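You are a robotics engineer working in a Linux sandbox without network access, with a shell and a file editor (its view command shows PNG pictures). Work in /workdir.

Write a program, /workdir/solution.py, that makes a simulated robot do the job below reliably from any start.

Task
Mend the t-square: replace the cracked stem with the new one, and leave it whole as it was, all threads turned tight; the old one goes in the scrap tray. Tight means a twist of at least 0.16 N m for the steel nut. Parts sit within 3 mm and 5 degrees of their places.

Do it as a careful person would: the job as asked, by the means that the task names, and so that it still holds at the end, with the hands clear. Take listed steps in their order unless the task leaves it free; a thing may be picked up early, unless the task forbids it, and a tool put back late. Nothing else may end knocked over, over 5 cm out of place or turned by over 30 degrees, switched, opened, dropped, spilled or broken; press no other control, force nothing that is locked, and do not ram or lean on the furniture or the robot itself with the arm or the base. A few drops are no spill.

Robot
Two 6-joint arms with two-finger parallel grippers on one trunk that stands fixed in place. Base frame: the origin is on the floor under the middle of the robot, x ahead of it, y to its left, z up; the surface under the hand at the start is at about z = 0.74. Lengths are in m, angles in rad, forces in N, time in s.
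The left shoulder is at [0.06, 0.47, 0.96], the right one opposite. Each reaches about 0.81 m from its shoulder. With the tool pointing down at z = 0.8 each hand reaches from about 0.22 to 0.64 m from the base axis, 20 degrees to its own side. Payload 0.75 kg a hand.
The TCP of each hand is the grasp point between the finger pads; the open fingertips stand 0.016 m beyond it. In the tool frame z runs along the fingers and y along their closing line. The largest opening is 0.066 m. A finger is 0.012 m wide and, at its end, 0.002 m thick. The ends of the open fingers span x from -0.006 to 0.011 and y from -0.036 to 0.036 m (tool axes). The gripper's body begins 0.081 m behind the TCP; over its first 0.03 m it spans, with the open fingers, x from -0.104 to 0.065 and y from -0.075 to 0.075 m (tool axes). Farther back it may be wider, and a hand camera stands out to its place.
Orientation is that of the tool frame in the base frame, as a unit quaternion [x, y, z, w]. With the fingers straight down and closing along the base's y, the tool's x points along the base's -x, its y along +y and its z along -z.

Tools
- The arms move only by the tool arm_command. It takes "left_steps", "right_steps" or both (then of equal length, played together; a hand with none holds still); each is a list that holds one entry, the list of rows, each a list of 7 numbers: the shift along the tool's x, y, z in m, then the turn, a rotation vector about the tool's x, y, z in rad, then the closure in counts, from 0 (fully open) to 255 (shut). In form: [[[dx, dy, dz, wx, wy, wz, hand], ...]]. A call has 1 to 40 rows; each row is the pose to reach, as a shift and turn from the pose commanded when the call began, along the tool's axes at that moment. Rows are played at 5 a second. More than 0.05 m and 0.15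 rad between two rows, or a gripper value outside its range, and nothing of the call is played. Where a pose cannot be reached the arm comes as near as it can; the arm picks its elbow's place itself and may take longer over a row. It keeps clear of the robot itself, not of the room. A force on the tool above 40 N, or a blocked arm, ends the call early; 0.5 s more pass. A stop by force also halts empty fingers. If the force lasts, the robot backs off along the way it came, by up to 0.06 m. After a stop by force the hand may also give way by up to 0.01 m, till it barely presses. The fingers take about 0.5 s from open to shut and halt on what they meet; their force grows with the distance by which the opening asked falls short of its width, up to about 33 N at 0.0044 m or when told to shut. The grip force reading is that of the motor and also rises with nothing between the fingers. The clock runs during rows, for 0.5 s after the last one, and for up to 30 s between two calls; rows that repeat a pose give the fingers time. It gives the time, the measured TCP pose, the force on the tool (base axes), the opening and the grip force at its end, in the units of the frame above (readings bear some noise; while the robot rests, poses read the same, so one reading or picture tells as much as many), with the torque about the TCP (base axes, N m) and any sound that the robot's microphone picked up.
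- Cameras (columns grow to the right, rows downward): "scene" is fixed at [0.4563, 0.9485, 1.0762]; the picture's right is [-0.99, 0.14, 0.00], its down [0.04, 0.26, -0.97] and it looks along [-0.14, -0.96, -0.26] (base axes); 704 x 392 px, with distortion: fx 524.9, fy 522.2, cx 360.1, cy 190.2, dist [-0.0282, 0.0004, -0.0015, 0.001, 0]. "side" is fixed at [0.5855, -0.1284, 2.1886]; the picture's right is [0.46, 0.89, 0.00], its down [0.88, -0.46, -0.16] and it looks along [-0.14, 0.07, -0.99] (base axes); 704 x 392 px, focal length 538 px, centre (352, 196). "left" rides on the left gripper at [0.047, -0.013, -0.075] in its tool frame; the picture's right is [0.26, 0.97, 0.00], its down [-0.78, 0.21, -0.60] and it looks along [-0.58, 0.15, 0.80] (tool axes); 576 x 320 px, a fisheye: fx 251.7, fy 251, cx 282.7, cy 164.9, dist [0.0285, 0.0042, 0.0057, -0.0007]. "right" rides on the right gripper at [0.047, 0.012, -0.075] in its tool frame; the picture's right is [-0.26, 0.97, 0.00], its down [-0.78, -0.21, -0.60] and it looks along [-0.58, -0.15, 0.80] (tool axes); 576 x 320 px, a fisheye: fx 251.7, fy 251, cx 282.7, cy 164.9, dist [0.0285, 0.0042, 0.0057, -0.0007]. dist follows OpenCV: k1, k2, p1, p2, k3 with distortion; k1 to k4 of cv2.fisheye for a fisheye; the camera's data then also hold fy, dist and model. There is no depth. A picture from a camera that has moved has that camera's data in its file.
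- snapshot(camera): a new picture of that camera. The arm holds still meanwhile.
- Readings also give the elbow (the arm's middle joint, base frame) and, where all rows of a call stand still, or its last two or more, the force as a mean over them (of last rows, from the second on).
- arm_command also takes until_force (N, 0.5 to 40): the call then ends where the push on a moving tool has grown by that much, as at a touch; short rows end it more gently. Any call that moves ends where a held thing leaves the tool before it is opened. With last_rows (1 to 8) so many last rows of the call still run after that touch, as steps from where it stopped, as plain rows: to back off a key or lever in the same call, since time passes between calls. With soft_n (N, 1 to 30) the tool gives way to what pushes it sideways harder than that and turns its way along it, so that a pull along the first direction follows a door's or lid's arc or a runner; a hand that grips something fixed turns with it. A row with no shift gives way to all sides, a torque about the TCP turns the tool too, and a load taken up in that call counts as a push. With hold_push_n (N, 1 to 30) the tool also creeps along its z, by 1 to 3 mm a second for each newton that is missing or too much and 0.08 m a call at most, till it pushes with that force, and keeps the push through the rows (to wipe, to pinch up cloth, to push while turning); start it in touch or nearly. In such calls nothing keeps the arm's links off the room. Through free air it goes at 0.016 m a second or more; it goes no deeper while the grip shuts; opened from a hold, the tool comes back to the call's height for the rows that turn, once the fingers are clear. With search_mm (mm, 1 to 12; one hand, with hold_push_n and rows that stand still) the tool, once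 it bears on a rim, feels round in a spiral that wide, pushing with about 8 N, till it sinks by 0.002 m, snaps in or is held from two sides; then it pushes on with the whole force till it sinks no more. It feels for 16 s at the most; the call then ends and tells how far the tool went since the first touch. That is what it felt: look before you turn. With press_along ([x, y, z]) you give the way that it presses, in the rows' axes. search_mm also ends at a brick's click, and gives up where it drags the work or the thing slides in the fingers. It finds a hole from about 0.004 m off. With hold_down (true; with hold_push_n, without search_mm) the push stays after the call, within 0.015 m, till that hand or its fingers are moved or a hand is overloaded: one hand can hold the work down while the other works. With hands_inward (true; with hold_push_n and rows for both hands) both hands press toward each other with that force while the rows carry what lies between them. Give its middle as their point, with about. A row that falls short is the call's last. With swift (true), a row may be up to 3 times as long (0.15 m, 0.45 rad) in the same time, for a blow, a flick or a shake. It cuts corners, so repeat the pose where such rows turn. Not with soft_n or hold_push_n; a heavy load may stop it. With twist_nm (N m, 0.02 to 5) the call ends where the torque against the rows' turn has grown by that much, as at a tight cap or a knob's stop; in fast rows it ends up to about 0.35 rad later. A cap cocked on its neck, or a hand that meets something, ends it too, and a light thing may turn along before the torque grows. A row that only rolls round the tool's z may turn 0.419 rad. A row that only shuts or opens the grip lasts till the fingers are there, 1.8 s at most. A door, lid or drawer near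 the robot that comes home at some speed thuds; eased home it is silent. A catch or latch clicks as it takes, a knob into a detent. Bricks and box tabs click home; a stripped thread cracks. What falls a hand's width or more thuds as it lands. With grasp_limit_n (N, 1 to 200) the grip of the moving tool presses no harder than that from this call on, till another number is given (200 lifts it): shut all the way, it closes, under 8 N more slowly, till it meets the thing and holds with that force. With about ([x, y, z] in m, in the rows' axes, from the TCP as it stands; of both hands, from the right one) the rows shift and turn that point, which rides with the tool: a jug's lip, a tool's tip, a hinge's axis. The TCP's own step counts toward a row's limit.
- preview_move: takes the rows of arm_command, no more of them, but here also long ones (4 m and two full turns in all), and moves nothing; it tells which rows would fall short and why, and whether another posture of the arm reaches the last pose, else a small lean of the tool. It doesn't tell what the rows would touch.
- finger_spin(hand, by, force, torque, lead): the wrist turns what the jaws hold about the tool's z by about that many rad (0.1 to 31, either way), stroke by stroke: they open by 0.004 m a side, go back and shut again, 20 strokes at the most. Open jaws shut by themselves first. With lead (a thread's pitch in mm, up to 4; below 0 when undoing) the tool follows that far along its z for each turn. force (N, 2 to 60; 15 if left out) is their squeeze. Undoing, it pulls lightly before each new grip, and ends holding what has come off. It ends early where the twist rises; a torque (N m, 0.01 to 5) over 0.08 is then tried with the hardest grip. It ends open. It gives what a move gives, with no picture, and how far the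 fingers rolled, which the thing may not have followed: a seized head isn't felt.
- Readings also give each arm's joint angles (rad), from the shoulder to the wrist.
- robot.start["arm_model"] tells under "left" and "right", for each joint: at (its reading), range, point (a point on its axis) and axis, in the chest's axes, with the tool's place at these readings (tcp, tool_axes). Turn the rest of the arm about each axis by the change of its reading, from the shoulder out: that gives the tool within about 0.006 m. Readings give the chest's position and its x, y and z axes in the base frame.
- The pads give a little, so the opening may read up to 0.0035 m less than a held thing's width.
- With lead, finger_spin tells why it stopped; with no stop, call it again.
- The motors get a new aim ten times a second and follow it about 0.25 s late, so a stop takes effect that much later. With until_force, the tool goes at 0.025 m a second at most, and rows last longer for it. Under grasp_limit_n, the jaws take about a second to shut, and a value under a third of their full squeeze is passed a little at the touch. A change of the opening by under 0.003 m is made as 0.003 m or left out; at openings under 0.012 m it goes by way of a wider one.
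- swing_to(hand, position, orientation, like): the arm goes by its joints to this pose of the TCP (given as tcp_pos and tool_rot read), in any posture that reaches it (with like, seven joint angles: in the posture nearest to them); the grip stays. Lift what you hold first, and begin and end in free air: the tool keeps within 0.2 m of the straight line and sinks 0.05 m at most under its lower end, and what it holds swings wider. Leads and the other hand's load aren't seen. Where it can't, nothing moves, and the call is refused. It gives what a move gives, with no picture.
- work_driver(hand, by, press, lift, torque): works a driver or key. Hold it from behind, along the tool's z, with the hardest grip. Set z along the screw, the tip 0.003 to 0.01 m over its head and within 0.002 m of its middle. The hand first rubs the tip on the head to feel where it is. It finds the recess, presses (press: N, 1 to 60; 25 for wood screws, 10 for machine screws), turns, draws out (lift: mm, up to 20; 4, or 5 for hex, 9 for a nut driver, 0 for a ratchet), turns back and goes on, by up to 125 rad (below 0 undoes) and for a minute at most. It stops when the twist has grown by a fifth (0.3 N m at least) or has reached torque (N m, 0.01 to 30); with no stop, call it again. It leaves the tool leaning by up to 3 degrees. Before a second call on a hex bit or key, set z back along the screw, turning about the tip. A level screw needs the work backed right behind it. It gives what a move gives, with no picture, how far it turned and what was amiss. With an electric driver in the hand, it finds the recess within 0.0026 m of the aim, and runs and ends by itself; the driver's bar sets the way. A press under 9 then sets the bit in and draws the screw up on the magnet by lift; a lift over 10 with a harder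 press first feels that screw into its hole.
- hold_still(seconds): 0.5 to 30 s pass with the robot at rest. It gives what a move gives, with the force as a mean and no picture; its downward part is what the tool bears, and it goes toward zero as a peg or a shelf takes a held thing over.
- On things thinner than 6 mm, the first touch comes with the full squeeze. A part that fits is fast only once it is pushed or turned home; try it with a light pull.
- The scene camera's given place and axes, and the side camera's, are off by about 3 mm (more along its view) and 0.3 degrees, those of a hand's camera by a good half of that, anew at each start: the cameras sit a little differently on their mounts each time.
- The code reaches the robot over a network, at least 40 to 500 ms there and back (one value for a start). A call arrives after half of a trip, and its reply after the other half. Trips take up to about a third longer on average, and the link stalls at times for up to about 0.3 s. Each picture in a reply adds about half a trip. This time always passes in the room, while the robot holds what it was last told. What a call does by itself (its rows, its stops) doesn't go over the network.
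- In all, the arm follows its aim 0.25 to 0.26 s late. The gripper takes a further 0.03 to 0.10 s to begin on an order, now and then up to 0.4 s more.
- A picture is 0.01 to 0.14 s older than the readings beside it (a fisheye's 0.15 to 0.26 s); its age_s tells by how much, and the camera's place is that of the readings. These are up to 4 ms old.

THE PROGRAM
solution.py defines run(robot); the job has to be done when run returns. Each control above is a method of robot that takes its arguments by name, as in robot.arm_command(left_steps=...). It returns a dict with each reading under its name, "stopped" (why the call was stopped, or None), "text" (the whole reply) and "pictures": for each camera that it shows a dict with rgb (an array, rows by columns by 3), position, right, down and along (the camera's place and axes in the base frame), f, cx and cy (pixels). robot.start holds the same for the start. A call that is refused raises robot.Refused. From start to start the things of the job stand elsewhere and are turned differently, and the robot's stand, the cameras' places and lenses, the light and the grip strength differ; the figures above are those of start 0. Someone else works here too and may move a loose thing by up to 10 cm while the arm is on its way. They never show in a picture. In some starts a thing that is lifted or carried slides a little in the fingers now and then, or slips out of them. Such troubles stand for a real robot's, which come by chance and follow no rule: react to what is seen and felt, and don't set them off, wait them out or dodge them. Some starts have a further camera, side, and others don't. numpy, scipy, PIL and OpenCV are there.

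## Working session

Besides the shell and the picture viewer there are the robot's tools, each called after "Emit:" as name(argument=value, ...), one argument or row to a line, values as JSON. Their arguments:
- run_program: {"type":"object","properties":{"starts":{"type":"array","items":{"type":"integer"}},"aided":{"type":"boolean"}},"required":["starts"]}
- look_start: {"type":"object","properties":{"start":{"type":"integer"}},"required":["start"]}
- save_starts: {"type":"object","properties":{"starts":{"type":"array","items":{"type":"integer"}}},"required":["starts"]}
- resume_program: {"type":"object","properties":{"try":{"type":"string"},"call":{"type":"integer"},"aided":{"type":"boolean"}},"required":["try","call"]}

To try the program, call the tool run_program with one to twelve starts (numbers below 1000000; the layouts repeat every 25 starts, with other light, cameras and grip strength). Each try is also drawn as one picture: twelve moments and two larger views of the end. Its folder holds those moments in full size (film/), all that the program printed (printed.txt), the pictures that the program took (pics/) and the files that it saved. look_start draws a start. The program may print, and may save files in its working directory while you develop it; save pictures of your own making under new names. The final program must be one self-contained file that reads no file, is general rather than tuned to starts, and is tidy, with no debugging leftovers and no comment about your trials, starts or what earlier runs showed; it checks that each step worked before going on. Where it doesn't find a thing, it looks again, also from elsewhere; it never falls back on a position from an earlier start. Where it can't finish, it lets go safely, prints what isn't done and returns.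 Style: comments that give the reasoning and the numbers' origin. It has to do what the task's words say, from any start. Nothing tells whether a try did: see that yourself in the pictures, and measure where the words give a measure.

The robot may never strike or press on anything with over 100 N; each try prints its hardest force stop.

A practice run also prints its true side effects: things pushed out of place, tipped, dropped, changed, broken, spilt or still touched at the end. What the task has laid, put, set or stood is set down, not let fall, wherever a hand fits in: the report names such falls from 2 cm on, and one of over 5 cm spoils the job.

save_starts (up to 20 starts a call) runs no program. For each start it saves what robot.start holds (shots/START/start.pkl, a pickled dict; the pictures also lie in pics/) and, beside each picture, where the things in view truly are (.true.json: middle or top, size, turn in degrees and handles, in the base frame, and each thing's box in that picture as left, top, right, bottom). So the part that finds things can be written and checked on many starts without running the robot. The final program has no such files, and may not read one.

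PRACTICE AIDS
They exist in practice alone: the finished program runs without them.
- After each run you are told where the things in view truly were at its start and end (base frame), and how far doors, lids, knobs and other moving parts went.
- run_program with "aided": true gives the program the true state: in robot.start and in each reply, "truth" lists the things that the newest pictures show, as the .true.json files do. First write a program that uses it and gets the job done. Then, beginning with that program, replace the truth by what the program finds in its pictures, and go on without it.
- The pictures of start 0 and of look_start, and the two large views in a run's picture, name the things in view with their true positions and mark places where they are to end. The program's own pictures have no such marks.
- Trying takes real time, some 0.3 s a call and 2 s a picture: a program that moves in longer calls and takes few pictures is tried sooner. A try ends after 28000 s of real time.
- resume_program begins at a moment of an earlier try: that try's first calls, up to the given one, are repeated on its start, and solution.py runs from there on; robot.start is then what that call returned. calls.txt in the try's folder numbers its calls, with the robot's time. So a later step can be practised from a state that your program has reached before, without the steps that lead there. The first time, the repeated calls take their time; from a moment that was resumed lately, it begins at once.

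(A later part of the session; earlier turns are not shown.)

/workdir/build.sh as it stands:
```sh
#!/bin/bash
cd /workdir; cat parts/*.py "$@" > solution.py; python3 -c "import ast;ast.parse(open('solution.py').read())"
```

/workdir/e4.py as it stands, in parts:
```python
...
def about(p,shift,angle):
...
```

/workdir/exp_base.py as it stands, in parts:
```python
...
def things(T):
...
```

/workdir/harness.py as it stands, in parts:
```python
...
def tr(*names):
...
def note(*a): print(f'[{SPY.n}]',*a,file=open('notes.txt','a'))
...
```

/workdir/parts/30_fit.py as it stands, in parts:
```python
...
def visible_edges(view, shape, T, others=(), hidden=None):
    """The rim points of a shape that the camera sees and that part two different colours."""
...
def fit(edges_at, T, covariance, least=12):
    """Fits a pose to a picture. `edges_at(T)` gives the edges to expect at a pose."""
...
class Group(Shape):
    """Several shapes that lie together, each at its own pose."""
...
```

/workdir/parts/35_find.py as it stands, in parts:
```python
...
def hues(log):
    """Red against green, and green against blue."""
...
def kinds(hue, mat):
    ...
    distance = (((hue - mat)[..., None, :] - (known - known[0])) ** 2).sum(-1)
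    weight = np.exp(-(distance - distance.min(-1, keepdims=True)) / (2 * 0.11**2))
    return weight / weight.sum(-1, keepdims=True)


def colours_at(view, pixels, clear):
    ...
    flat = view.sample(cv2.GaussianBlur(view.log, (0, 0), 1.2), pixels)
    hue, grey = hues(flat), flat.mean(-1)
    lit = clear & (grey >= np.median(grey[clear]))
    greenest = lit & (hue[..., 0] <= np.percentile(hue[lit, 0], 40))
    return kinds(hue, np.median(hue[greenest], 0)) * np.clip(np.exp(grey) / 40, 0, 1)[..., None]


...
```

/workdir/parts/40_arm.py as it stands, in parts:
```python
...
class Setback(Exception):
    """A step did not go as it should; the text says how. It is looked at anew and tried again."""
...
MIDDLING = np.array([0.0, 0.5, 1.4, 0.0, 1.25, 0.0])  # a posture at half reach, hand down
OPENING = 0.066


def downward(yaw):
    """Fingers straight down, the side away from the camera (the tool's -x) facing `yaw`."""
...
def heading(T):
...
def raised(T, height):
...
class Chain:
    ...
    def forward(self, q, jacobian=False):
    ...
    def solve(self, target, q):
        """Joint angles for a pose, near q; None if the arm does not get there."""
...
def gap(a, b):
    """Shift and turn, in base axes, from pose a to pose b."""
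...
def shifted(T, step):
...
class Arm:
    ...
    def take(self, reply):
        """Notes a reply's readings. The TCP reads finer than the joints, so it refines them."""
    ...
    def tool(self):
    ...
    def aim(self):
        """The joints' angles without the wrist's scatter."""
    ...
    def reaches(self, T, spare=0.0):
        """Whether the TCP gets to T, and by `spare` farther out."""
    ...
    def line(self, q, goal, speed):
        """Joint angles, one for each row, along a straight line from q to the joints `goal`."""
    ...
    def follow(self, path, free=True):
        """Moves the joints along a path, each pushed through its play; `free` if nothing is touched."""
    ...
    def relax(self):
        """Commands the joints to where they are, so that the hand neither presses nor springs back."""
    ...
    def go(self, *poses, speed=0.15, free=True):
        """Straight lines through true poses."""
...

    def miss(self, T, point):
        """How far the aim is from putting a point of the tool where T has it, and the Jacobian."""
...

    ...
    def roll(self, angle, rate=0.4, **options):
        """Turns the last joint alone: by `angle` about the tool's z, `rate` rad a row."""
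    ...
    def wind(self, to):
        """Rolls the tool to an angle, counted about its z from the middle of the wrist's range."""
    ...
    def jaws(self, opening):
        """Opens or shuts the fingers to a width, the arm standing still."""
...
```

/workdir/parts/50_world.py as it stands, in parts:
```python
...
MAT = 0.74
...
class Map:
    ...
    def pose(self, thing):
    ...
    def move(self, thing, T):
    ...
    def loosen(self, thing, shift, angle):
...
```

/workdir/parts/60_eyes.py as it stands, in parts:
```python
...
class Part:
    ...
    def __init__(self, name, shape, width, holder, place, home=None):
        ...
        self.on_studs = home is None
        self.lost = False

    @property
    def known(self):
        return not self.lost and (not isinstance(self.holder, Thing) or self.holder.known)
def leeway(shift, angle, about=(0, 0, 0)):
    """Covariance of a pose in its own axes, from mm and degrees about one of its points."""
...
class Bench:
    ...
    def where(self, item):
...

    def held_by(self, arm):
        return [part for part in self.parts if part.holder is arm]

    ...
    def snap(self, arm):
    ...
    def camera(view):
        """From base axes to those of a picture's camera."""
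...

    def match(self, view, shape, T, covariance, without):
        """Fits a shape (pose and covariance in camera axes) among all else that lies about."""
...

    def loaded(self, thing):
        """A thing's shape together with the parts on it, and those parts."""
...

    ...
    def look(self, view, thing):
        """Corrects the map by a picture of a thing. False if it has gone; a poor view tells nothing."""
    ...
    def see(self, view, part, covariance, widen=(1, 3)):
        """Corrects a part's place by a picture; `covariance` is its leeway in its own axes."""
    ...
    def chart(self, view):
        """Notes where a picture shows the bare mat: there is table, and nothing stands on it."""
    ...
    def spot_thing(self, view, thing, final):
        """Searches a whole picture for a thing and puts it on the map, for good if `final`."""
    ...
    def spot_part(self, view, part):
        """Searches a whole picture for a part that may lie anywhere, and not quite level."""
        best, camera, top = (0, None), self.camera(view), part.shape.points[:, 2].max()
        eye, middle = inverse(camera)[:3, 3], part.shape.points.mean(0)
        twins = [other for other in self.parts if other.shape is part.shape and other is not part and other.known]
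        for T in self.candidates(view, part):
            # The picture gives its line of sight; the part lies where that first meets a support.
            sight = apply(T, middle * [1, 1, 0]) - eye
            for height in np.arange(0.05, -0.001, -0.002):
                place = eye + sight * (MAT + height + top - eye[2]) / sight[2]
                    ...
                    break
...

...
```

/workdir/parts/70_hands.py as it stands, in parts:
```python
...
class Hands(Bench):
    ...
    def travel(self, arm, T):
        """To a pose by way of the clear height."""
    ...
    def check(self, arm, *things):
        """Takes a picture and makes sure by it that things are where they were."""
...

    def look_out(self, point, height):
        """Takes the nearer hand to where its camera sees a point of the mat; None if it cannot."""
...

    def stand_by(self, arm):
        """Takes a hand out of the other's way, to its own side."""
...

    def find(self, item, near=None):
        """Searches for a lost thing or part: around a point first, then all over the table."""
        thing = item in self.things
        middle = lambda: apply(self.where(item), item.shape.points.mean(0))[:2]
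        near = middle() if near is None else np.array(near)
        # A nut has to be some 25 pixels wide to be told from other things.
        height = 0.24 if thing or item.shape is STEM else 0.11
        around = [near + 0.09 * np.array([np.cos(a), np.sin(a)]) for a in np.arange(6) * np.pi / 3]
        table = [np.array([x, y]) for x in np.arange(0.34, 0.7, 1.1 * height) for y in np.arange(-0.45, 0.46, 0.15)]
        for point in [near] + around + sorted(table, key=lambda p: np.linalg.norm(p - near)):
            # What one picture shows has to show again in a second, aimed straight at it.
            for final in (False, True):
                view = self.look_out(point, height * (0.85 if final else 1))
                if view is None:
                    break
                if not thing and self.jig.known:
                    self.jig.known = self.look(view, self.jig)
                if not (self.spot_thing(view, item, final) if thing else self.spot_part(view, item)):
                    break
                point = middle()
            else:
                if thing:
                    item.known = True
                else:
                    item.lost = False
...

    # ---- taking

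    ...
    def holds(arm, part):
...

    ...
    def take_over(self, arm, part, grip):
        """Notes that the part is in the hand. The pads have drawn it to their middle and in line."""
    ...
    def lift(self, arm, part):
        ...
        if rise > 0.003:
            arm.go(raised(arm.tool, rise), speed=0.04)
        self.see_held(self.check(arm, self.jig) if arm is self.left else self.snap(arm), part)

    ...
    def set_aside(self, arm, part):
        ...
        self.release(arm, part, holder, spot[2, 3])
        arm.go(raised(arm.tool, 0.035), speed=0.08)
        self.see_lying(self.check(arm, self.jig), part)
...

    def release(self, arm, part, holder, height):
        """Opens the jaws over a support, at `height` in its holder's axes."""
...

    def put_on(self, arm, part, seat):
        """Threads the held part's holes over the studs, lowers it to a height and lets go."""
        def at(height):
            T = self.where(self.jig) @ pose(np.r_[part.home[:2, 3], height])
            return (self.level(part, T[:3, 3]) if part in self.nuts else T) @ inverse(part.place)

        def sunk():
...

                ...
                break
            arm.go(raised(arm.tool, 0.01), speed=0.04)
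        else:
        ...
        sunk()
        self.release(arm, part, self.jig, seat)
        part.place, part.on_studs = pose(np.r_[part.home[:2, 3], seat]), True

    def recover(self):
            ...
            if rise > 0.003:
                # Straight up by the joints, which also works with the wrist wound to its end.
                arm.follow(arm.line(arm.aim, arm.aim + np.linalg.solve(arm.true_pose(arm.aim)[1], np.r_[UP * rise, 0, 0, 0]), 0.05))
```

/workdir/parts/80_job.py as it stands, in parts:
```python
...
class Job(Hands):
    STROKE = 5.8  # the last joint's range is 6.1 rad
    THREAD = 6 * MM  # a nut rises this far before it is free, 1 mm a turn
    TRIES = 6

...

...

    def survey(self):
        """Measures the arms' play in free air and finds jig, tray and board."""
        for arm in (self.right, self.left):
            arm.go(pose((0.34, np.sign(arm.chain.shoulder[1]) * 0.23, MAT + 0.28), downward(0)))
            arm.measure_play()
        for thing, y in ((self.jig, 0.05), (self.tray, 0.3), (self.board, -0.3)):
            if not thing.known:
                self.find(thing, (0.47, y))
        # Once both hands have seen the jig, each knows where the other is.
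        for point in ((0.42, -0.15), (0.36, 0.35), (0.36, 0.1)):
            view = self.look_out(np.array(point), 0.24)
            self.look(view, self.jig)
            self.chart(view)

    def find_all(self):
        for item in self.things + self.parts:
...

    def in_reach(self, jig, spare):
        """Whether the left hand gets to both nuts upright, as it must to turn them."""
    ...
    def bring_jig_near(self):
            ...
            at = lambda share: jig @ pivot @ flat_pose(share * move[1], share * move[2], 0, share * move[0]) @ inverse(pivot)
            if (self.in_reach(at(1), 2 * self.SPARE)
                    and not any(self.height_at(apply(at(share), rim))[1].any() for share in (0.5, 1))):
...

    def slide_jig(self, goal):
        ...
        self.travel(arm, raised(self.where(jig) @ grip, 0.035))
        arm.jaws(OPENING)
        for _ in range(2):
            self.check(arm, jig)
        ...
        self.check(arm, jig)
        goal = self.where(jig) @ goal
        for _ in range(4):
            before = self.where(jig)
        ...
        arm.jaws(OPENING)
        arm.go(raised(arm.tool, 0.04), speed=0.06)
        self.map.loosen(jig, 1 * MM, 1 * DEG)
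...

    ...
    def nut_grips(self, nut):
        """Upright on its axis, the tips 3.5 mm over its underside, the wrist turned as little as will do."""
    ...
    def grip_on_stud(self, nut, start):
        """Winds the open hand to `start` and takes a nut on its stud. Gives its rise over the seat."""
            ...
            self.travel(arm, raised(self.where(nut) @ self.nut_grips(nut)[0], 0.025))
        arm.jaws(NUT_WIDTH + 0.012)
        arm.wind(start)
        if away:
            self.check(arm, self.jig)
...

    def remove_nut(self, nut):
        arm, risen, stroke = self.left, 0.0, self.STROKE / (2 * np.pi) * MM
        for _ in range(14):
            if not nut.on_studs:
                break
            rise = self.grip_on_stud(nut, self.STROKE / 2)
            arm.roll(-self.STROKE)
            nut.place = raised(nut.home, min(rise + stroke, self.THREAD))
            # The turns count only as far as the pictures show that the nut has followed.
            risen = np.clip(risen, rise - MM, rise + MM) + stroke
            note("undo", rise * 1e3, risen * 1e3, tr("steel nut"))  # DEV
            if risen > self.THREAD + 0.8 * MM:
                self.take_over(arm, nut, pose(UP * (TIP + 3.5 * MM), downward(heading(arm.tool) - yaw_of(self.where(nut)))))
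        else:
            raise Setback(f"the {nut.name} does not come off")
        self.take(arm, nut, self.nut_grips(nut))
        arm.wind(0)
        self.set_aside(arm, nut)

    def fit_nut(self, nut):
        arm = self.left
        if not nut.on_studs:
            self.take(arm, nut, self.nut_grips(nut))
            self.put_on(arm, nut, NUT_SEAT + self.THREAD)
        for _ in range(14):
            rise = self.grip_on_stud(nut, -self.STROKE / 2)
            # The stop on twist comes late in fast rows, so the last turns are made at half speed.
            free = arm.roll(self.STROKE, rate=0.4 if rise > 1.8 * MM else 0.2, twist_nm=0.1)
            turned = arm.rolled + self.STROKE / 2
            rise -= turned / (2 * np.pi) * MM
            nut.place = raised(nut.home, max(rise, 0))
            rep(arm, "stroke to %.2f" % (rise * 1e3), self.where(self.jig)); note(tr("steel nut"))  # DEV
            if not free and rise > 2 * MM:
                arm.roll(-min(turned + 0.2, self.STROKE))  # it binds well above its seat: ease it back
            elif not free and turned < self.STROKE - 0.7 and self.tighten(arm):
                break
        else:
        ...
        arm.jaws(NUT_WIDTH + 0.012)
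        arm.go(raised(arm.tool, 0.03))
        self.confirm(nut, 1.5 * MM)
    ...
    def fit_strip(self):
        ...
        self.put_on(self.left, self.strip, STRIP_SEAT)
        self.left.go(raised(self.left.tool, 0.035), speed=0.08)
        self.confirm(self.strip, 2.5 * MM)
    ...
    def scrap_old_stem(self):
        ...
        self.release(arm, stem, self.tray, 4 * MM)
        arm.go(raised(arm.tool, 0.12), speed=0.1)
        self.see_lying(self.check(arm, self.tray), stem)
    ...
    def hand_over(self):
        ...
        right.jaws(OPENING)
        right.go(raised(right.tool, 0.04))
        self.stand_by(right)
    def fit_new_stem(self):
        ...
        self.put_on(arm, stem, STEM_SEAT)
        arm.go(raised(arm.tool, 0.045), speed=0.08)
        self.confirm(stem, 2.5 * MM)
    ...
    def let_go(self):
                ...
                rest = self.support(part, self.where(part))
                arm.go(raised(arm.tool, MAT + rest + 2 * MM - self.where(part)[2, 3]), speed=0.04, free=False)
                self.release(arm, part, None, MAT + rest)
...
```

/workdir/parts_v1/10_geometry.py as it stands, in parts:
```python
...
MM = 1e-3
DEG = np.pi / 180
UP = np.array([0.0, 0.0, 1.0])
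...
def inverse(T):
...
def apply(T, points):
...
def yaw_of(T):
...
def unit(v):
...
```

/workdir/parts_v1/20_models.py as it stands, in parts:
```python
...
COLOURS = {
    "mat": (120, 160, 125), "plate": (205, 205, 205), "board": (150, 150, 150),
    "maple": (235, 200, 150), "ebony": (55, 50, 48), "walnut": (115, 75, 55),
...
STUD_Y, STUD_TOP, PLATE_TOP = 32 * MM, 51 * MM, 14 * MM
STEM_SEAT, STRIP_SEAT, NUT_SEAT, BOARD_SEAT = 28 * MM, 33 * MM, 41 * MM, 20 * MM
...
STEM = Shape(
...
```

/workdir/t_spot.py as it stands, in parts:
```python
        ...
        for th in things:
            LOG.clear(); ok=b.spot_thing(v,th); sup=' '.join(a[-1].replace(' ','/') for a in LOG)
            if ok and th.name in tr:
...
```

```bash
cd /workdir && python3 - <<'EOF'
def sub(p,old,new,count=1):
    s=open(p).read(); assert s.count(old)>=1,(p,old); open(p,'w').write(s.replace(old,new,count))
def between(p,a,b,new):
    s=open(p).read(); i=s.index(a); j=s.index(b,i); open(p,'w').write(s[:i]+new+s[j:])
open('ed.py','w').write('''def sub(p,old,new,count=1):
    p=glob.glob('/workdir/parts/'+p+'*')[0]; s=open(p).read(); assert s.count(old)>=1,(p,old); open(p,'w').write(s.replace(old,new,count))
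def between(p,a,b,new):
    p=glob.glob('/workdir/parts/'+p+'*')[0]; s=open(p).read(); i=s.index(a); j=s.index(b,i) if b else len(s); open(p,'w').write(s[:i]+new+s[j:])
import glob
''')
from ed import *
sub('20','"mat": (120, 160, 125)','"mat": (127, 156, 130)')
sub('35','''    hue, grey = hues(flat), flat.mean(-1)
''','''    hue, grey = hues(flat), flat.mean(-1)
    # In glare the red is cut off first, which would make pale wood look green.
    hue[..., 0] = np.where(flat[..., 0] > np.log(250), hue.max(-1), hue[..., 0])
''')
sub('35','2 * 0.11**2','2 * 0.09**2')
between('70','    def look_out(','    def stand_by(','''    def look_out(self, points, height):
        """Takes the nearer hand to where its camera sees some points of the mat; None if it cannot."""
        point = np.mean(points, 0)
        arm, other = (self.left, self.right) if point[1] > -0.1 else (self.right, self.left)
        out = unit(np.r_[point - arm.chain.shoulder[:2], 0])
        # A held stem would swing far, so with one the hand keeps its heading.
        carrying = any(part.shape is STEM for part in self.held_by(arm))
        R = arm.tool[:3, :3] if carrying else downward(np.arctan2(out[1], out[0]) / 2)
        # The camera is 75 mm over the TCP and 47 mm behind it. Its view begins straight below it
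        # and is free of the fingers around 20 degrees ahead of that.
        behind = unit(R[:, 0] * [1, 1, 0])
        behind *= max(np.tan(20 * DEG) * (height + 0.075) - 0.047, ((points - point) @ behind[:2]).max())
        for back in np.arange(0, 0.2, 0.02):
            T = pose(np.r_[point, MAT + height] + behind - back * out, R)
            T[0, 3] = max(T[0, 3], 0.24)  # clear of the trunk
            if arm.reaches(T, 0.015):
                if np.linalg.norm((T - other.tool)[:2, 3]) < 0.25 and not self.held_by(other):
                    self.stand_by(other)
                self.travel(arm, T)
                return self.snap(arm)
        return None

''')
between('70','    def find(','    # ---- taking','''    def find(self, item, near=None):
        """Searches for a lost thing or part: around a point first, then all over the table."""
        thing = item in self.things
        outline = lambda: apply(self.where(item), item.shape.points)[:, :2]
        near = outline().mean(0) if near is None else np.array(near)
        # A nut has to be some 25 pixels wide to be told from other things.
        height = 0.24 if thing or item.shape is STEM else 0.11
        around = [near + 0.09 * np.array([np.cos(a), np.sin(a)]) for a in np.arange(6) * np.pi / 3]
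        table = [np.array([x, y]) for x in np.arange(0.34, 0.7, 1.1 * height) for y in np.arange(-0.45, 0.46, 0.15)]
        for point in [near] + around + sorted(table, key=lambda p: np.linalg.norm(p - near)):
            # What one picture shows has to show again in a second, aimed straight at it.
            for final in (False, True):
                view = self.look_out(outline(), 0.85 * height) if final else self.look_out([point], height)
                if view is None:
                    break
                if not thing and self.jig.known:
                    self.jig.known = self.look(view, self.jig)
                if not (self.spot_thing(view, item, final) if thing else self.spot_part(view, item)):
                    break
            else:
                return self.regain(item)
        raise Setback(f"the {item.name} is nowhere to be seen")

''')
sub('70','self.look_out([point], height)','self.look_out(point[None], height)')
sub('60','''    def held_by(self, arm):''','''    def regain(self, item):
        """Notes that something has been found again; a part may turn out to be on its studs still."""
        if item in self.things:
            item.known = True
            return
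        item.lost = False
        seen = inverse(self.where(self.jig)) @ self.where(item)
        askew = abs(yaw_of(seen)) > 4 * DEG and item not in self.nuts
        if np.linalg.norm((seen - item.home)[:2, 3]) < 4 * MM and seen[2, 3] < STUD_TOP and not askew:
            item.holder, item.on_studs = self.jig, True
            item.place = pose(np.r_[item.home[:2, 3], max(seen[2, 3], item.home[2, 3])])

    def held_by(self, arm):''')
sub('60','''        self.lost = False

''','''        self.lost = False
        self.undone = 0.0  # of a nut: how far it has been turned up its thread

''')
between('60','    def match(','    def loaded(','''    def scenery(self, view, without):
        """Shapes and poses, in camera axes, of all else that lies about."""
        return [(item.shape, self.camera(view) @ self.where(item))
                for item in self.things + self.parts if item not in without and item.known]

    def match(self, view, shape, T, covariance, without):
        """Fits a shape among the others; pose and covariance are in camera axes."""
        others = self.scenery(view, without)
        return fit(lambda T: visible_edges(view, shape, T, others, view.hidden), T, covariance)

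''')
sub('60','''        best, camera, top = (0, None), self.camera(view), part.shape.points[:, 2].max()
''','''        best, camera, top = (0, None), self.camera(view), part.shape.points[:, 2].max()
        if part.shape is not STEM:
            # The strip's round ends look just like a nut, so edges that are accounted for are left out.
            edges = visible_edges(view, Group(self.scenery(view, [part])), pose())
            for pixel, along in zip(edges.pixels, edges.along):
                cv2.polylines(view.hidden, [np.rint([pixel - 3 * along, pixel + 3 * along]).astype(np.int32)], False, 1, 2)
''')
sub('60','''        twins = [other for other in self.parts if other.shape is part.shape and other is not part and other.known]
''','''        twins = [other for other in self.parts if other.shape is part.shape and other.known]
''')
# put_on leaves the release to its caller's `last` action
sub('70','''    def put_on(self, arm, part, seat):
        """Threads the held part's holes over the studs, lowers it to a height and lets go."""
''','''    def put_on(self, arm, part, seat):
        """Threads the held part's holes over the studs, lowers it to a height and lets go.

        A nut is first given half a turn, so that its thread holds it.
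        """
''')
sub('70','''        sunk()
        self.release(arm, part, self.jig, seat)
''','''        sunk()
        if part in self.nuts:
            arm.wind(min(arm.rolled + np.pi, STROKE / 2))
        self.release(arm, part, self.jig, seat)
''')
sub('40','OPENING = 0.066\n','OPENING = 0.066\nSTROKE = 5.8  # the last joint has a range of 6.1 rad\n')
sub('80',"    STROKE = 5.8  # the last joint's range is 6.1 rad\n","")
sub('80','self.STROKE','STROKE',99)
between('80','    def survey(','    def find_all(','''    def survey(self):
        """Finds jig, tray and board, and where the mat is bare."""
        for arm in (self.right, self.left):
            arm.go(pose((0.34, np.sign(arm.chain.shoulder[1]) * 0.23, MAT + 0.28), downward(0)))
        for thing, y in ((self.jig, 0.05), (self.tray, 0.3), (self.board, -0.35)):
            if not thing.known:
                self.find(thing, (0.45, y))
        # Once both hands have seen the jig, each knows where the other is.
        middle = apply(self.where(self.jig), (0.14, 0, 0))
        for point in ((middle[0] - 0.05, min(middle[1], -0.12)), (0.36, 0.35), (0.36, 0.1)):
            view = self.look_out(np.array([point]), 0.24)
            self.look(view, self.jig)
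            self.chart(view)

''')
sub('80','self.in_reach(at(1), 2 * self.SPARE)','self.in_reach(at(1), 3 * self.SPARE)')
between('80','        goal = self.where(jig) @ goal\n        for _ in range(4):','        arm.jaws(OPENING)\n        arm.go(raised(arm.tool, 0.04), speed=0.06)','''        goal, beyond = self.where(jig) @ goal, np.zeros(6)
        for tries in range(5):
            before = self.where(jig)
            hold = inverse(before) @ arm.tool
            way = gap(arm.tool, goal @ hold)
            note("slide", way[:2] * 1e3, way[5] / DEG, arm.reply["left_force"], arm.reply["left_ft_torque"], tr("setting jig"))  # DEV
            if np.linalg.norm(way[:2]) < 2 * MM and abs(way[5]) < 1.5 * DEG:
                break
            # The drag holds the soft joints back, so what they fell short is added to the aim.
            beyond += way * [1, 1, 0, 0, 0, 0.3] * (tries > 0)
            arm.go(shifted(goal @ hold, np.clip(beyond, -0.015, 0.015)), speed=0.025, free=False)
            self.map.move(jig, arm.tool @ inverse(hold))
            self.map.loosen(jig, 3 * MM, 2 * DEG)
            self.check(arm, jig)
            self.slid = self.where(jig) @ inverse(before) @ self.slid
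        arm.relax()
''')
sub('80','''        arm.jaws(NUT_WIDTH + 0.012)
        arm.wind(start)
''','''        arm.jaws(NUT_WIDTH + 0.028)  # the hand wanders by some mm as the wrist winds back
        arm.wind(start)
''')
between('80','    def remove_nut(','    def fit_nut(','''    def remove_nut(self, nut):
        arm, stroke = self.left, STROKE / (2 * np.pi) * MM
        for _ in range(14):
            if not nut.on_studs:
                break
            rise = self.grip_on_stud(nut, STROKE / 2)
            arm.roll(-STROKE)
            nut.place = raised(nut.home, min(rise + stroke, self.THREAD))
            # The turns count only as far as the pictures show that the nut has followed.
            nut.undone = min(nut.undone, rise + MM) + stroke
            note("undo", rise * 1e3, nut.undone * 1e3, tr("steel nut"))  # DEV
            if nut.undone > self.THREAD + 0.3 * MM and self.comes_away(nut):
                self.take_over(arm, nut, pose(UP * (TIP + 3.5 * MM), downward(heading(arm.tool) - yaw_of(self.where(nut)))))
        else:
            raise Setback(f"the {nut.name} does not come off")
        self.take(arm, nut, self.nut_grips(nut))
        arm.wind(0)
        self.set_aside(arm, nut)

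    def comes_away(self, nut):
        """Lifts a gripped nut a little. If the strip comes up with it, the thread still holds."""
        arm, strip, start, place = self.left, self.strip, self.left.tool, nut.place
        arm.rise(7 * MM, speed=0.025)
        lifted = (arm.tool - start)[2, 3]
        nut.place, strip.sure = raised(place, lifted), False
        self.see(self.check(arm, self.jig), strip, leeway((0.3, 0.3, 2), (2, 0.3, 0.3)))
        followed = apply(strip.place, nut.home[:3, 3] * [1, 1, 0])[2] - STRIP_SEAT
        note("lifted", lifted * 1e3, "strip followed", followed * 1e3)  # DEV
        strip.place, strip.sure = strip.home, True
        if followed > max(0.5 * lifted, 2.5 * MM):
            arm.rise(-lifted, speed=0.025)
            nut.place = place
            return False
        return True

''')
sub('40','''    def miss(self, T, point):''','''    def rise(self, height, speed):
        """Straight up from where the hand is; this works with the wrist wound to its end, too."""
        goal = self.chain.solve(raised(self.chain.forward(self.aim), height), self.aim)
        if goal is None:
            raise Setback(f"the {self.side} arm cannot rise from where it is")
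        self.follow(self.line(self.aim, goal, speed))

    def miss(self, T, point):''')
between('70','                # Straight up by the joints',None,'                arm.rise(rise, speed=0.05)\n')
sub('70','            arm.go(raised(arm.tool, rise), speed=0.04)','            arm.rise(rise, speed=0.04)')
sub('70','            arm.go(raised(arm.tool, 0.01), speed=0.04)','            arm.rise(0.01, speed=0.04)')
sub('70','        arm.go(raised(arm.tool, 0.035), speed=0.08)','        arm.rise(0.035, speed=0.08)')
sub('80','arm.go(raised(arm.tool, 0.04), speed=0.06)','arm.rise(0.04, speed=0.06)')
sub('80','arm.go(raised(arm.tool, 0.03))','arm.rise(0.03, speed=0.08)')
sub('80','self.left.go(raised(self.left.tool, 0.035), speed=0.08)','self.left.rise(0.035, speed=0.08)')
sub('80','arm.go(raised(arm.tool, 0.12), speed=0.1)','arm.rise(0.12, speed=0.1)')
sub('80','right.go(raised(right.tool, 0.04))','right.rise(0.04, speed=0.15)')
sub('80','arm.go(raised(arm.tool, 0.045), speed=0.08)','arm.rise(0.045, speed=0.08)')
sub('80','arm.go(raised(arm.tool, MAT + rest + 2 * MM - self.where(part)[2, 3]), speed=0.04, free=False)','arm.rise(MAT + rest + 2 * MM - self.where(part)[2, 3], speed=0.04)')
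EOF
sed -i 's/b.spot_thing(v,th);/b.spot_thing(v,th,True);/' t_spot.py; (python3 t_spot.py 0 10 & python3 t_spot.py 10 20; wait) | sort -n | cut -c1-210
```

```text
 0 | setti    3    3  -0.9 [0.87/626 0.56/320 0.57/306 0.45/303] | scrap   12    0  -1.4 [0.81/97 0.81/95 0.81/96 0.81/94] | spare  -14  -15  -2.4 [0.83/291 0.57/204 0.57/234 0.58/249] 5s
 1 | setti   -2   -3  -0.8 [0.55/88 0.87/282 0.00/0 0.62/68] | scrap    4   -4  -0.9 [0.84/96 0.87/91 0.43/66 0.39/61] | spare   -2   -1  -0.5 [0.74/172 0.54/275 0.31/62 0.45/224] 4s
 2 | setti   -2   -5  -2.6 [0.52/52 0.81/322 0.15/22 0.45/55] | scrap   13   -1  -2.9 [0.96/130 0.97/130 0.39/53 0.39/53] | spare   -3    0  -1.3 [0.80/266 0.51/173 0.56/205 0.37/130] 5s
 3 | setti    0   -1   0.2 [0.88/695 0.50/316 0.56/61 0.62/55] | scrap    2    2   0.4 [0.87/120 0.88/121 0.38/53 0.37/51] | spare    6  -10  -1.2 [0.80/244 0.43/163 0.57/238 0.35/112] 5s
 4 | setti    4   -0   1.4 [0.82/454 0.26/98 0.10/13 0.24/12] | scrap   -2    2   1.3 [0.92/124 0.94/125 0.37/49 0.38/49] | spare   -7   -3  -4.5 [0.86/348 0.56/232 0.74/233 0.69/225] 4s
 5 | setti    4    8   2.5 [0.78/401 0.30/99 0.24/116 0.02/1] | scrap   -5   11   4.2 [0.89/93 0.90/93 0.31/42 0.33/44] | spare   -6  -10  -4.5 [0.81/200 0.40/121 0.67/159 0.65/155] 4s
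 6 | setti False [0.51/215 0.38/124 0.00/0 0.29/145] | scrap    3   20   0.5 [0.87/112 0.86/110 0.58/78 0.57/78] | spare   -9  -11  -3.9 [0.85/324 0.55/219 0.53/213 0.38/152] 4s
 7 | setti    7    3   1.1 [0.81/443 0.54/173 0.53/170 0.56/101] | scrap    6    3   0.4 [0.86/102 0.86/101 0.68/80 0.67/79] | spare  -10   -7  -2.3 [0.84/373 0.58/264 0.43/203 0.52/242] 4s
 8 | setti    8   14   3.1 [0.37/69 0.78/365 0.37/74 0.26/76] | scrap   -4   12   3.4 [0.88/103 0.85/100 0.25/34 0.25/34] | spare    1   -1  -0.8 [0.81/289 0.49/180 0.55/187 0.47/121] 4s
 9 | setti False [0.00/0 0.00/0 0.00/0 0.00/0] | scrap False [1.00/40 0.89/40 1.00/40 1.00/41] | spare    5   -5   0.5 [0.81/280 0.49/171 0.58/210 0.57/196] 4s
10 | setti    6   10   1.1 [0.79/547 0.44/262 0.44/295 0.02/3] | scrap    8   12  -0.9 [0.75/83 0.76/84 0.64/72 0.37/29] | spare   -1   -1  -0.9 [0.80/292 0.48/189 0.50/142 0.11/13] 5s
11 | setti   -1   -0  -0.4 [0.71/277 0.12/21 0.00/0 0.00/0] | scrap   -1    5   0.5 [0.91/128 0.91/128 0.35/49 0.35/49] | spare    4   10   1.6 [0.79/343 0.48/214 0.29/104 0.45/159] 5s
12 | setti   -7  -14  -4.2 [0.72/305 0.21/40 0.32/33 0.30/29] | scrap   10   -9  -4.2 [0.90/110 0.90/110 0.27/48 0.35/50] | spare  -30  -22  -8.0 [0.54/142 0.48/94 0.38/104 0.81/170] 4s
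13 | setti   -1   -1  -0.7 [0.80/408 0.49/164 0.00/0 0.39/92] | scrap    2    2  -0.0 [0.83/102 0.82/100 0.24/33 0.24/34] | spare   -1    0  -0.4 [0.84/264 0.48/148 0.52/135 0.45/159] 4s
14 | setti   -0   -5  -0.1 [0.46/108 0.76/369 0.05/15 0.09/25] | scrap   -5    3   0.8 [0.83/104 0.83/104 0.85/105 0.85/106] | spare    6   -1   1.1 [0.86/312 0.58/224 0.61/213 0.46/183] 4s
15 | setti    1    4  -1.2 [0.83/584 0.46/300 0.43/295 0.42/52] | scrap    8    5  -1.2 [0.81/103 0.82/104 0.27/34 0.28/36] | spare   -2    4   1.1 [0.81/198 0.55/123 0.17/43 0.58/184] 4s
16 | setti   -6   -1  -3.4 [0.88/524 0.55/247 0.63/238 0.59/180] | scrap   11   -6  -3.3 [0.91/166 0.91/166 0.36/54 0.39/58] | spare False [0.41/89 0.52/132 0.20/42 0.31/72] 4s
17 | setti   22    5   5.7 [0.76/253 0.91/529 0.74/223 0.48/303] | scrap    2    1   6.7 [0.92/76 0.93/76 0.43/41 0.42/41] | spare    2    8   1.6 [0.86/380 0.60/279 0.53/239 0.45/208] 4s
18 | setti  -11  -20  -6.4 [0.71/272 0.27/84 0.00/0 0.00/0] | scrap   18  -22  -6.4 [0.90/122 0.90/122 0.39/49 0.39/49] | spare   -8   -2  -2.4 [0.67/165 0.36/89 0.44/169 0.22/56] 4s
19 | setti    2    0   0.6 [0.89/549 0.48/244 0.27/157 0.64/202] | scrap   -3    2   0.6 [0.64/61 0.61/58 0.20/27 0.20/27] | spare   -1    7  -0.4 [0.74/195 0.39/125 0.49/118 0.58/138] 4s
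```

```bash
cd /workdir && ./build.sh harness.py && python3 -m pyflakes solution.py 2>/dev/null | head
```

```text
(no output)
```

Emit:
run_program(
  starts=[54,51,56,66],
)

```text
start 54: the program ran to its end; ended at 960 s after 551 calls; force stops 0; side effects: none; picture: runs/017_start54/film.png
truly, at the start (base frame, m): setting jig middle [0.479, -0.089, 0.754], turned -106.0 degrees; walnut square head middle [0.517, 0.046, 0.772], turned -106.0 degrees; new stem middle [0.483, -0.404, 0.762], turned 177.0 degrees; clamp strip middle [0.517, 0.046, 0.777], turned -106.0 degrees; steel nut middle [0.486, 0.054, 0.787], turned -106.0 degrees; steel nut middle [0.547, 0.037, 0.787], turned -106.0 degrees; cracked stem middle [0.481, -0.083, 0.771], turned -106.0 degrees; scrap tray top [0.491, 0.209, 0.744], turned 2.0 degrees; scrap tray middle [0.491, 0.209, 0.755], turned 2.0 degrees; spare stem board middle [0.483, -0.404, 0.75], turned 177.0 degrees
truly, at the end (base frame, m): setting jig middle [0.475, -0.09, 0.754], turned -105.0 degrees; walnut square head middle [0.511, 0.045, 0.772], turned -105.0 degrees; new stem middle [0.478, -0.084, 0.771], turned -105.0 degrees; clamp strip middle [0.511, 0.045, 0.777], turned -105.0 degrees; steel nut middle [0.48, 0.053, 0.787], turned 75.0 degrees; steel nut middle [0.542, 0.037, 0.787], turned -158.0 degrees; cracked stem middle [0.494, 0.209, 0.746], turned 2.0 degrees; scrap tray top [0.491, 0.209, 0.744], turned 2.0 degrees; spare stem board middle [0.483, -0.404, 0.75], turned 177.0 degrees; scrap tray middle [0.491, 0.209, 0.755], turned 2.0 degrees
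setback: the setting jig is not where it was
setback: the left arm did not get there (stopped in row 7 (left hand): the held thing left the tool; the commanded pose is now the measured one)
the t-square is mended

start 51: the program ran to its end; ended at 946 s after 651 calls; force stops 0; side effects: none; picture: runs/017_start51/film.png
truly, at the start (base frame, m): setting jig middle [0.39, 0.069, 0.754], turned -98.0 degrees; walnut square head middle [0.408, 0.208, 0.772], turned -98.0 degrees; new stem middle [0.461, -0.255, 0.762], turned 155.0 degrees; clamp strip middle [0.408, 0.208, 0.777], turned -98.0 degrees; steel nut middle [0.377, 0.212, 0.787], turned -98.0 degrees; steel nut middle [0.44, 0.204, 0.787], turned -98.0 degrees; cracked stem middle [0.391, 0.075, 0.771], turned -98.0 degrees; scrap tray top [0.471, 0.376, 0.744], turned -7.0 degrees; scrap tray middle [0.471, 0.376, 0.755], turned -7.0 degrees; spare stem board middle [0.461, -0.255, 0.75], turned 155.0 degrees
truly, at the end (base frame, m): setting jig middle [0.393, 0.059, 0.754], turned -99.0 degrees; walnut square head middle [0.415, 0.197, 0.772], turned -99.0 degrees; new stem middle [0.393, 0.065, 0.771], turned -99.0 degrees; clamp strip middle [0.415, 0.197, 0.777], turned -99.0 degrees; steel nut middle [0.384, 0.202, 0.787], turned 80.0 degrees; steel nut middle [0.447, 0.192, 0.787], turned 41.0 degrees; cracked stem middle [0.476, 0.376, 0.746], turned -6.0 degrees; scrap tray top [0.471, 0.378, 0.744], turned -7.0 degrees; spare stem board middle [0.461, -0.255, 0.75], turned 155.0 degrees; scrap tray middle [0.471, 0.378, 0.755], turned -7.0 degrees
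setback: the second nut is not where it was
setback: the second nut is not where it was
setback: row 1 steps farther than a row can; nothing moved
setback: the second nut is not down on its seat
setback: the left arm did not get there (stopped in row 1 (left hand): the held thing left the tool; the commanded pose is now the measured one)
setback: the left arm did not get there (stopped in row 1 (left hand): the held thing left the tool; the commanded pose is now the measured one)
setback: the left arm did not get there (stopped in row 1 (left hand): the held thing left the tool; the commanded pose is now the measured one)
not done: screw the second nut tight

start 56: the program ran to its end; ended at 494 s after 300 calls; force stops 0; side effects: none; picture: runs/017_start56/film.png
truly, at the start (base frame, m): setting jig middle [0.557, 0.05, 0.754], turned -88.0 degrees; walnut square head middle [0.554, 0.189, 0.772], turned -88.0 degrees; new stem middle [0.491, -0.241, 0.762], turned -176.0 degrees; clamp strip middle [0.554, 0.189, 0.777], turned -88.0 degrees; steel nut middle [0.522, 0.189, 0.787], turned -88.0 degrees; steel nut middle [0.586, 0.19, 0.787], turned -88.0 degrees; cracked stem middle [0.557, 0.056, 0.771], turned -88.0 degrees; scrap tray top [0.539, 0.327, 0.744], turned 3.0 degrees; scrap tray middle [0.539, 0.327, 0.755], turned 3.0 degrees; spare stem board middle [0.491, -0.241, 0.75], turned -176.0 degrees
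truly, at the end (base frame, m): setting jig middle [0.555, 0.04, 0.754], turned -87.0 degrees; walnut square head middle [0.548, 0.18, 0.772], turned -87.0 degrees; new stem middle [0.555, 0.045, 0.771], turned -87.0 degrees; clamp strip middle [0.387, 0.159, 0.744], turned 10.0 degrees; steel nut middle [0.492, 0.112, 0.76], turned -116.0 degrees; steel nut middle [0.485, 0.067, 0.76], turned -111.0 degrees; cracked stem middle [0.541, 0.327, 0.746], turned 3.0 degrees; scrap tray top [0.539, 0.327, 0.744], turned 3.0 degrees; spare stem board middle [0.491, -0.241, 0.75], turned -176.0 degrees; scrap tray middle [0.539, 0.327, 0.755], turned 3.0 degrees
setback: the left hand cannot get at the clamp strip
setback: the left hand cannot get at the clamp strip
setback: the left hand cannot get at the clamp strip
setback: the left hand cannot get at the clamp strip
setback: the left hand cannot get at the clamp strip
setback: the left hand cannot get at the clamp strip
not done: fit the clamp strip; screw the first nut tight; screw the second nut tight

start 66: the program ran to its end; ended at 435 s after 254 calls; force stops 0; side effects: square clamp on the floor; scrap tray was pushed out of place; scrap tray was dropped, not set down; picture: runs/017_start66/film.png
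truly, at the start (base frame, m): setting jig middle [0.422, -0.02, 0.754], turned -90.0 degrees; walnut square head middle [0.422, 0.12, 0.772], turned -90.0 degrees; new stem middle [0.526, -0.317, 0.762], turned -162.0 degrees; clamp strip middle [0.422, 0.12, 0.777], turned -90.0 degrees; steel nut middle [0.39, 0.12, 0.787], turned -90.0 degrees; steel nut middle [0.454, 0.12, 0.787], turned -90.0 degrees; cracked stem middle [0.422, -0.014, 0.771], turned -90.0 degrees; scrap tray top [0.501, 0.265, 0.744], turned 2.0 degrees; scrap tray middle [0.501, 0.265, 0.755], turned 2.0 degrees; spare stem board middle [0.526, -0.317, 0.75], turned -162.0 degrees
truly, at the end (base frame, m): setting jig middle [0.422, -0.02, 0.754], turned -90.0 degrees; walnut square head middle [0.422, 0.12, 0.772], turned -90.0 degrees; new stem middle [0.526, -0.317, 0.762], turned -162.0 degrees; clamp strip middle [0.264, 0.121, 0.004], turned -8.0 degrees; steel nut middle [0.362, 0.056, 0.76], turned -116.0 degrees; steel nut middle [0.362, 0.011, 0.76], turned -109.0 degrees; cracked stem middle [0.422, -0.014, 0.771], turned -90.0 degrees; spare stem board middle [0.526, -0.317, 0.75], turned -162.0 degrees
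setback: the clamp strip is not where it was
setback: the clamp strip is not where it was
setback: the clamp strip is not where it was
setback: the clamp strip is not where it was
setback: the fingers did not get hold of the clamp strip
setback: the fingers did not get hold of the clamp strip
not done: take off the clamp strip; lay the cracked stem in the scrap tray; fit the new stem; fit the clamp strip; screw the first nut tight; screw the second nut tight
```

View /workdir/runs/017_start66/film.png

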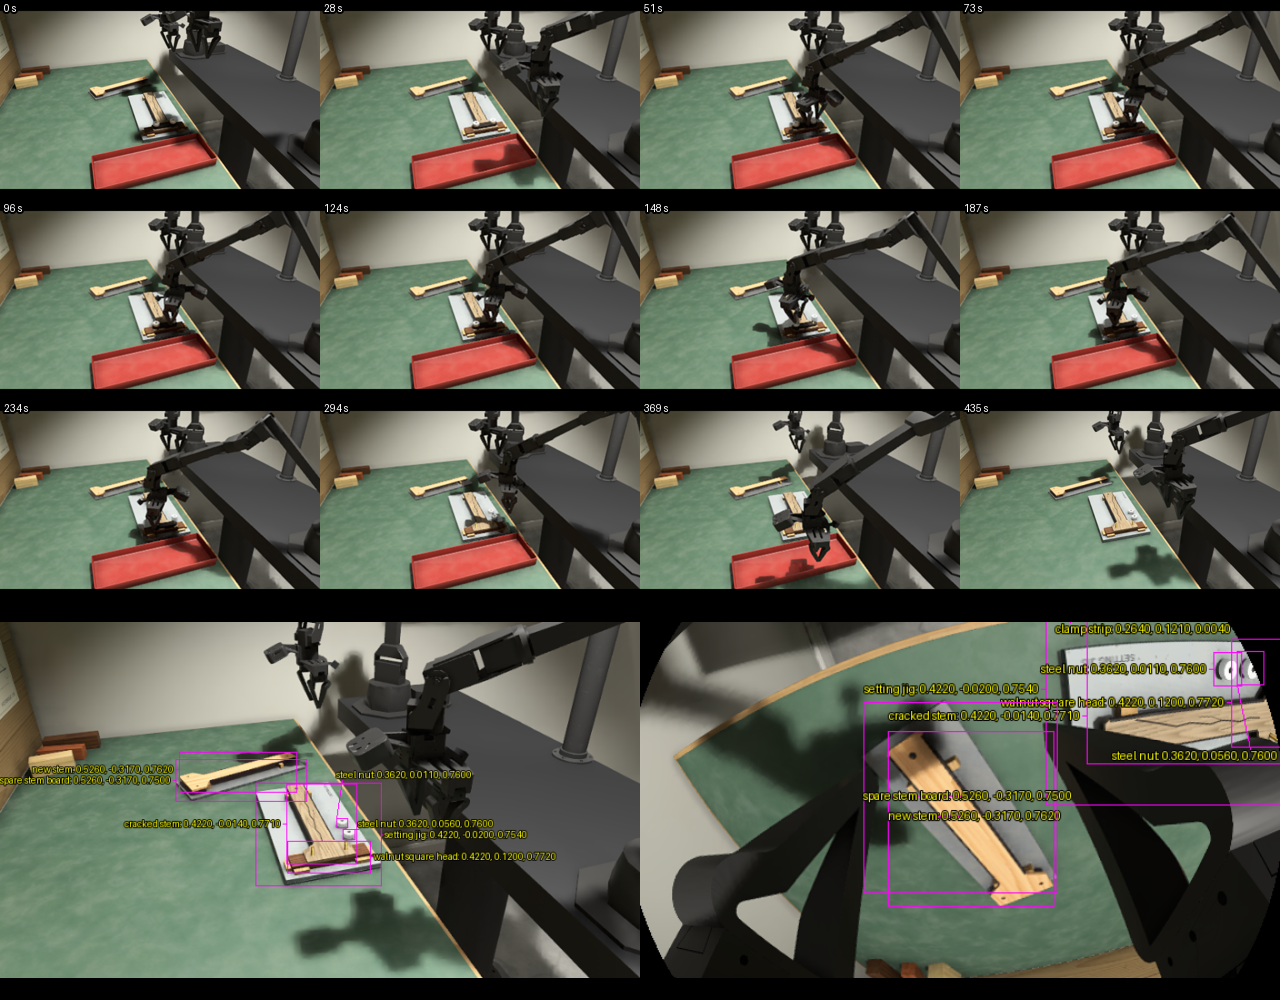

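```bash
cd /workdir && awk '/checkpoint s2/{f=1} f' runs/017_start66/notes.txt | grep -v "spot " | cut -c1-230 | head -60
```

```text
[153] checkpoint s2
[156] look setting jig 0.86 318/384  [-0.92 -3.11 -0.19] [ 0.22  0.16 -0.01] off [ 0.12  0.87 -1.91  0.3   0.14  2.8 ]
[156] see clamp strip 0.89 101 [-0.02 -0.22  0.29] [ 0.02 -0.01  0.07] 1
[158] look setting jig 0.84 151/190  [-0.25  0.11  0.35] [ 0.03 -0.03 -0.01] off [ 0.09  0.72 -1.7   0.31  0.04  2.8 ]
[158] see clamp strip 0.88 80 [-0.02 -0.15  0.22] [ 0.09  0.03 -0.04] 1
[160] at clamp strip t=267.0 tcp [ 1.2  2.9 19.9] tilt [0.1 0. ] j6 0.71 w 0.0386 F [-1.9, 1.0, 0.9] Mz 0.05 g 0.0  
[163] look setting jig 0.91 149/163  [0.08 0.02 0.05] [ 0.04 -0.05 -0.01] off [ 0.09  0.7  -1.66  0.32 -0.04  2.79]
[163] see clamp strip 0.95 78 [-0.01  0.41 -0.41] [ 0.41  0.18 -0.09] 1
[165] look scrap tray 0.00 0/11  [0. 0. 0.] [0. 0. 0.] off [ 0.09  0.7  -1.66  0.32 -0.04  2.79]
[165] look setting jig 0.76 107/148  [-1.71  0.01  0.03] [-0.09  0.15 -0.06] off [ 0.02  0.53 -1.37  0.32  0.02  2.8 ]
[167] look setting jig 0.64 41/69  [-0.72  0.1   0.47] [-0.1  -0.2   0.02] off [-0.13  0.32 -1.11  0.61 -0.16  2.46]
[167] see clamp strip 0.93 78 [-0.   -0.05 -0.22] [ 0.4   0.21 -0.08] 1
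[168] set down t=279.1 tcp [ 0.   3.5 19. ] tilt [ 0.4 -0.7] j6 2.56 w 0.0228 F [-0.8, 1.4, 0.5] Mz 0.03 g 32.9  
[169] TEXT arm_command heard: thud
[171] look setting jig 0.63 62/103  [0.14 0.07 0.08] [-0.02  0.06 -0.06] off [-0.12  0.36 -1.2   0.59 -0.05  2.42]
[171] see clamp strip 0.31 28 [15.88  0.4   0.19] [1.22 0.85 0.63] 3
[171] SETBACK the clamp strip is not where it was
[174] look setting jig 0.80 211/273  [-0.92 -1.18  0.82] [-0.28 -0.33  0.12] off [-0.25  0.   -0.82  1.1  -0.23  2.12]
[176] look setting jig 0.73 168/267  [ 1.31  1.51 -1.75] [0.15 0.24 0.14] off [-0.14  0.53 -1.34  0.79 -0.14  2.64]
[178] look setting jig 0.58 78/143  [-1.32 -0.78 -0.95] [0.04 0.   0.02] off [-0.18  0.34 -0.81  0.75 -0.51  2.64]
[180] look setting jig 0.62 140/230  [ 0.   -0.97  0.87] [-0.08 -0.14 -0.01] off [-0.19  0.12 -0.73  0.93 -0.44  2.41]
[182] look setting jig 0.78 215/280  [-0.02 -0.19  0.71] [-0.02 -0.01 -0.06] off [-0.17  0.02 -0.73  0.96 -0.33  2.36]
[185] look setting jig 0.75 149/203  [ 1.5   0.44 -0.91] [ 0.11 -0.    0.23] off [-0.12  0.29 -1.    0.84 -0.38  2.65]
[187] look setting jig 0.89 263/309  [ 0.04  0.47 -0.26] [ 0.11  0.09 -0.13] off [-0.11  0.38 -1.1   0.68 -0.35  2.61]
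[189] look setting jig 0.62 119/196  [-1.73 -0.59 -0.49] [-0.02 -0.05 -0.09] off [-0.24  0.13 -0.58  0.73 -0.64  2.31]
[191] look setting jig 0.83 291/355  [ 2.22 -0.06 -0.04] [ 0.08  0.09 -0.01] off [-0.07  0.53 -1.31  0.61 -0.27  2.52]
[193] look setting jig 0.82 213/294  [-1.9  -0.69 -0.63] [-0.39 -0.25  0.12] off [-0.42  0.38 -0.91  1.15 -0.39  1.95]
[195] look setting jig 0.13 4/35  [0. 0. 0.] [0. 0. 0.] off [-0.42  0.38 -0.91  1.15 -0.39  1.95]
[197] look setting jig 0.84 230/287  [0.79 0.57 1.13] [ 0.04  0.31 -0.18] off [-0.28  0.55 -1.45  0.86  0.15  2.03]
[199] look setting jig 0.59 61/101  [-1.36 -1.39 -0.94] [ 0.13 -0.12 -0.07] off [-0.43  0.29 -0.8   0.93 -0.42  1.78]
[202] look setting jig 0.00 0/9  [0. 0. 0.] [0. 0. 0.] off [-0.43  0.29 -0.8   0.93 -0.42  1.78]
[202] see clamp strip 0.51 40 [-0.66  6.72  3.44] [ 0.13 -0.09  0.74] 3
[204] look setting jig 0.00 0/0  [0. 0. 0.] [0. 0. 0.] off [-0.43  0.29 -0.8   0.93 -0.42  1.78]
[204] see clamp strip 0.49 27 [-2.96 -0.63  2.04] [-0.08  0.05 -0.49] 3
[204] SETBACK the clamp strip is not where it was
[207] look setting jig 0.46 36/79  [0. 0. 0.] [0. 0. 0.] off [-0.43  0.29 -0.8   0.93 -0.42  1.78]
[209] look setting jig 0.75 39/50  [-1.24 -0.2   0.97] [ 0.2   0.02 -0.05] off [-0.54  0.02 -0.56  0.83 -0.57  1.66]
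[212] look setting jig 0.00 0/0  [0. 0. 0.] [0. 0. 0.] off [-0.54  0.02 -0.56  0.83 -0.57  1.66]
[212] see clamp strip 0.45 32 [-3.11  0.36  1.79] [0.39 0.06 0.25] 3
[212] SETBACK the clamp strip is not where it was
[215] look setting jig 0.65 26/40  [ 0.44 -0.01  0.84] [ 0.05 -0.04  0.22] off [-0.5  -0.08 -0.55  0.86 -0.53  1.9 ]
[217] look setting jig 0.52 13/26  [0. 0. 0.] [0. 0. 0.] off [-0.5  -0.08 -0.55  0.86 -0.53  1.9 ]
[220] look setting jig 0.00 0/0  [0. 0. 0.] [0. 0. 0.] off [-0.5  -0.08 -0.55  0.86 -0.53  1.9 ]
[220] see clamp strip 0.22 15 [ 4.66 -0.58  1.13] [-0.04  0.13  0.12] 3
[220] SETBACK the clamp strip is not where it was
[223] look setting jig 0.00 0/3  [0. 0. 0.] [0. 0. 0.] off [-0.5  -0.08 -0.55  0.86 -0.53  1.9 ]
[225] look setting jig 0.00 0/1  [0. 0. 0.] [0. 0. 0.] off [-0.5  -0.08 -0.55  0.86 -0.53  1.9 ]
[228] look setting jig 0.00 0/0  [0. 0. 0.] [0. 0. 0.] off [-0.5  -0.08 -0.55  0.86 -0.53  1.9 ]
[228] see clamp strip 0.69 37 [-3.6  -2.02  0.25] [-0.24  0.11 -0.49] 3
[230] look setting jig 0.00 0/0  [0. 0. 0.] [0. 0. 0.] off [-0.5  -0.08 -0.55  0.86 -0.53  1.9 ]
[230] see clamp strip 0.59 31 [-2.8   2.64  4.8 ] [ 0.91  0.22 -0.22] 3
[235] at clamp strip t=408.7 tcp [-0.6 -1.1 16.9] tilt [-0.1 11.9] j6 0.26 w 0.0389 F [1.8, -1.1, -2.7] Mz 0.0 g 0.0  
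[236] SETBACK the fingers did not get hold of the clamp strip
[241] look setting jig 0.00 0/0  [0. 0. 0.] [0. 0. 0.] off [-0.5  -0.08 -0.55  0.86 -0.53  1.9 ]
[241] see clamp strip 0.60 35 [ 8.01 -0.76 -0.74] [-0.01  0.04 -0.38] 3
[243] look setting jig 0.00 0/0  [0. 0. 0.] [0. 0. 0.] off [-0.5  -0.08 -0.55  0.86 -0.53  1.9 ]
[243] see clamp strip 0.66 33 [-3.   -0.24  1.31] [-0.19  0.1  -0.4 ] 3
[245] at clamp strip t=421.5 tcp [-0.8  0.7 18.4] tilt [-0.  12.2] j6 0.26 w 0.0386 F [-0.8, 0.2, 0.5] Mz 0.01 g 0.0  
[246] SETBACK the fingers did not get hold of the clamp strip
[248] TEXT arm_command heard: thud, thud, thud
```

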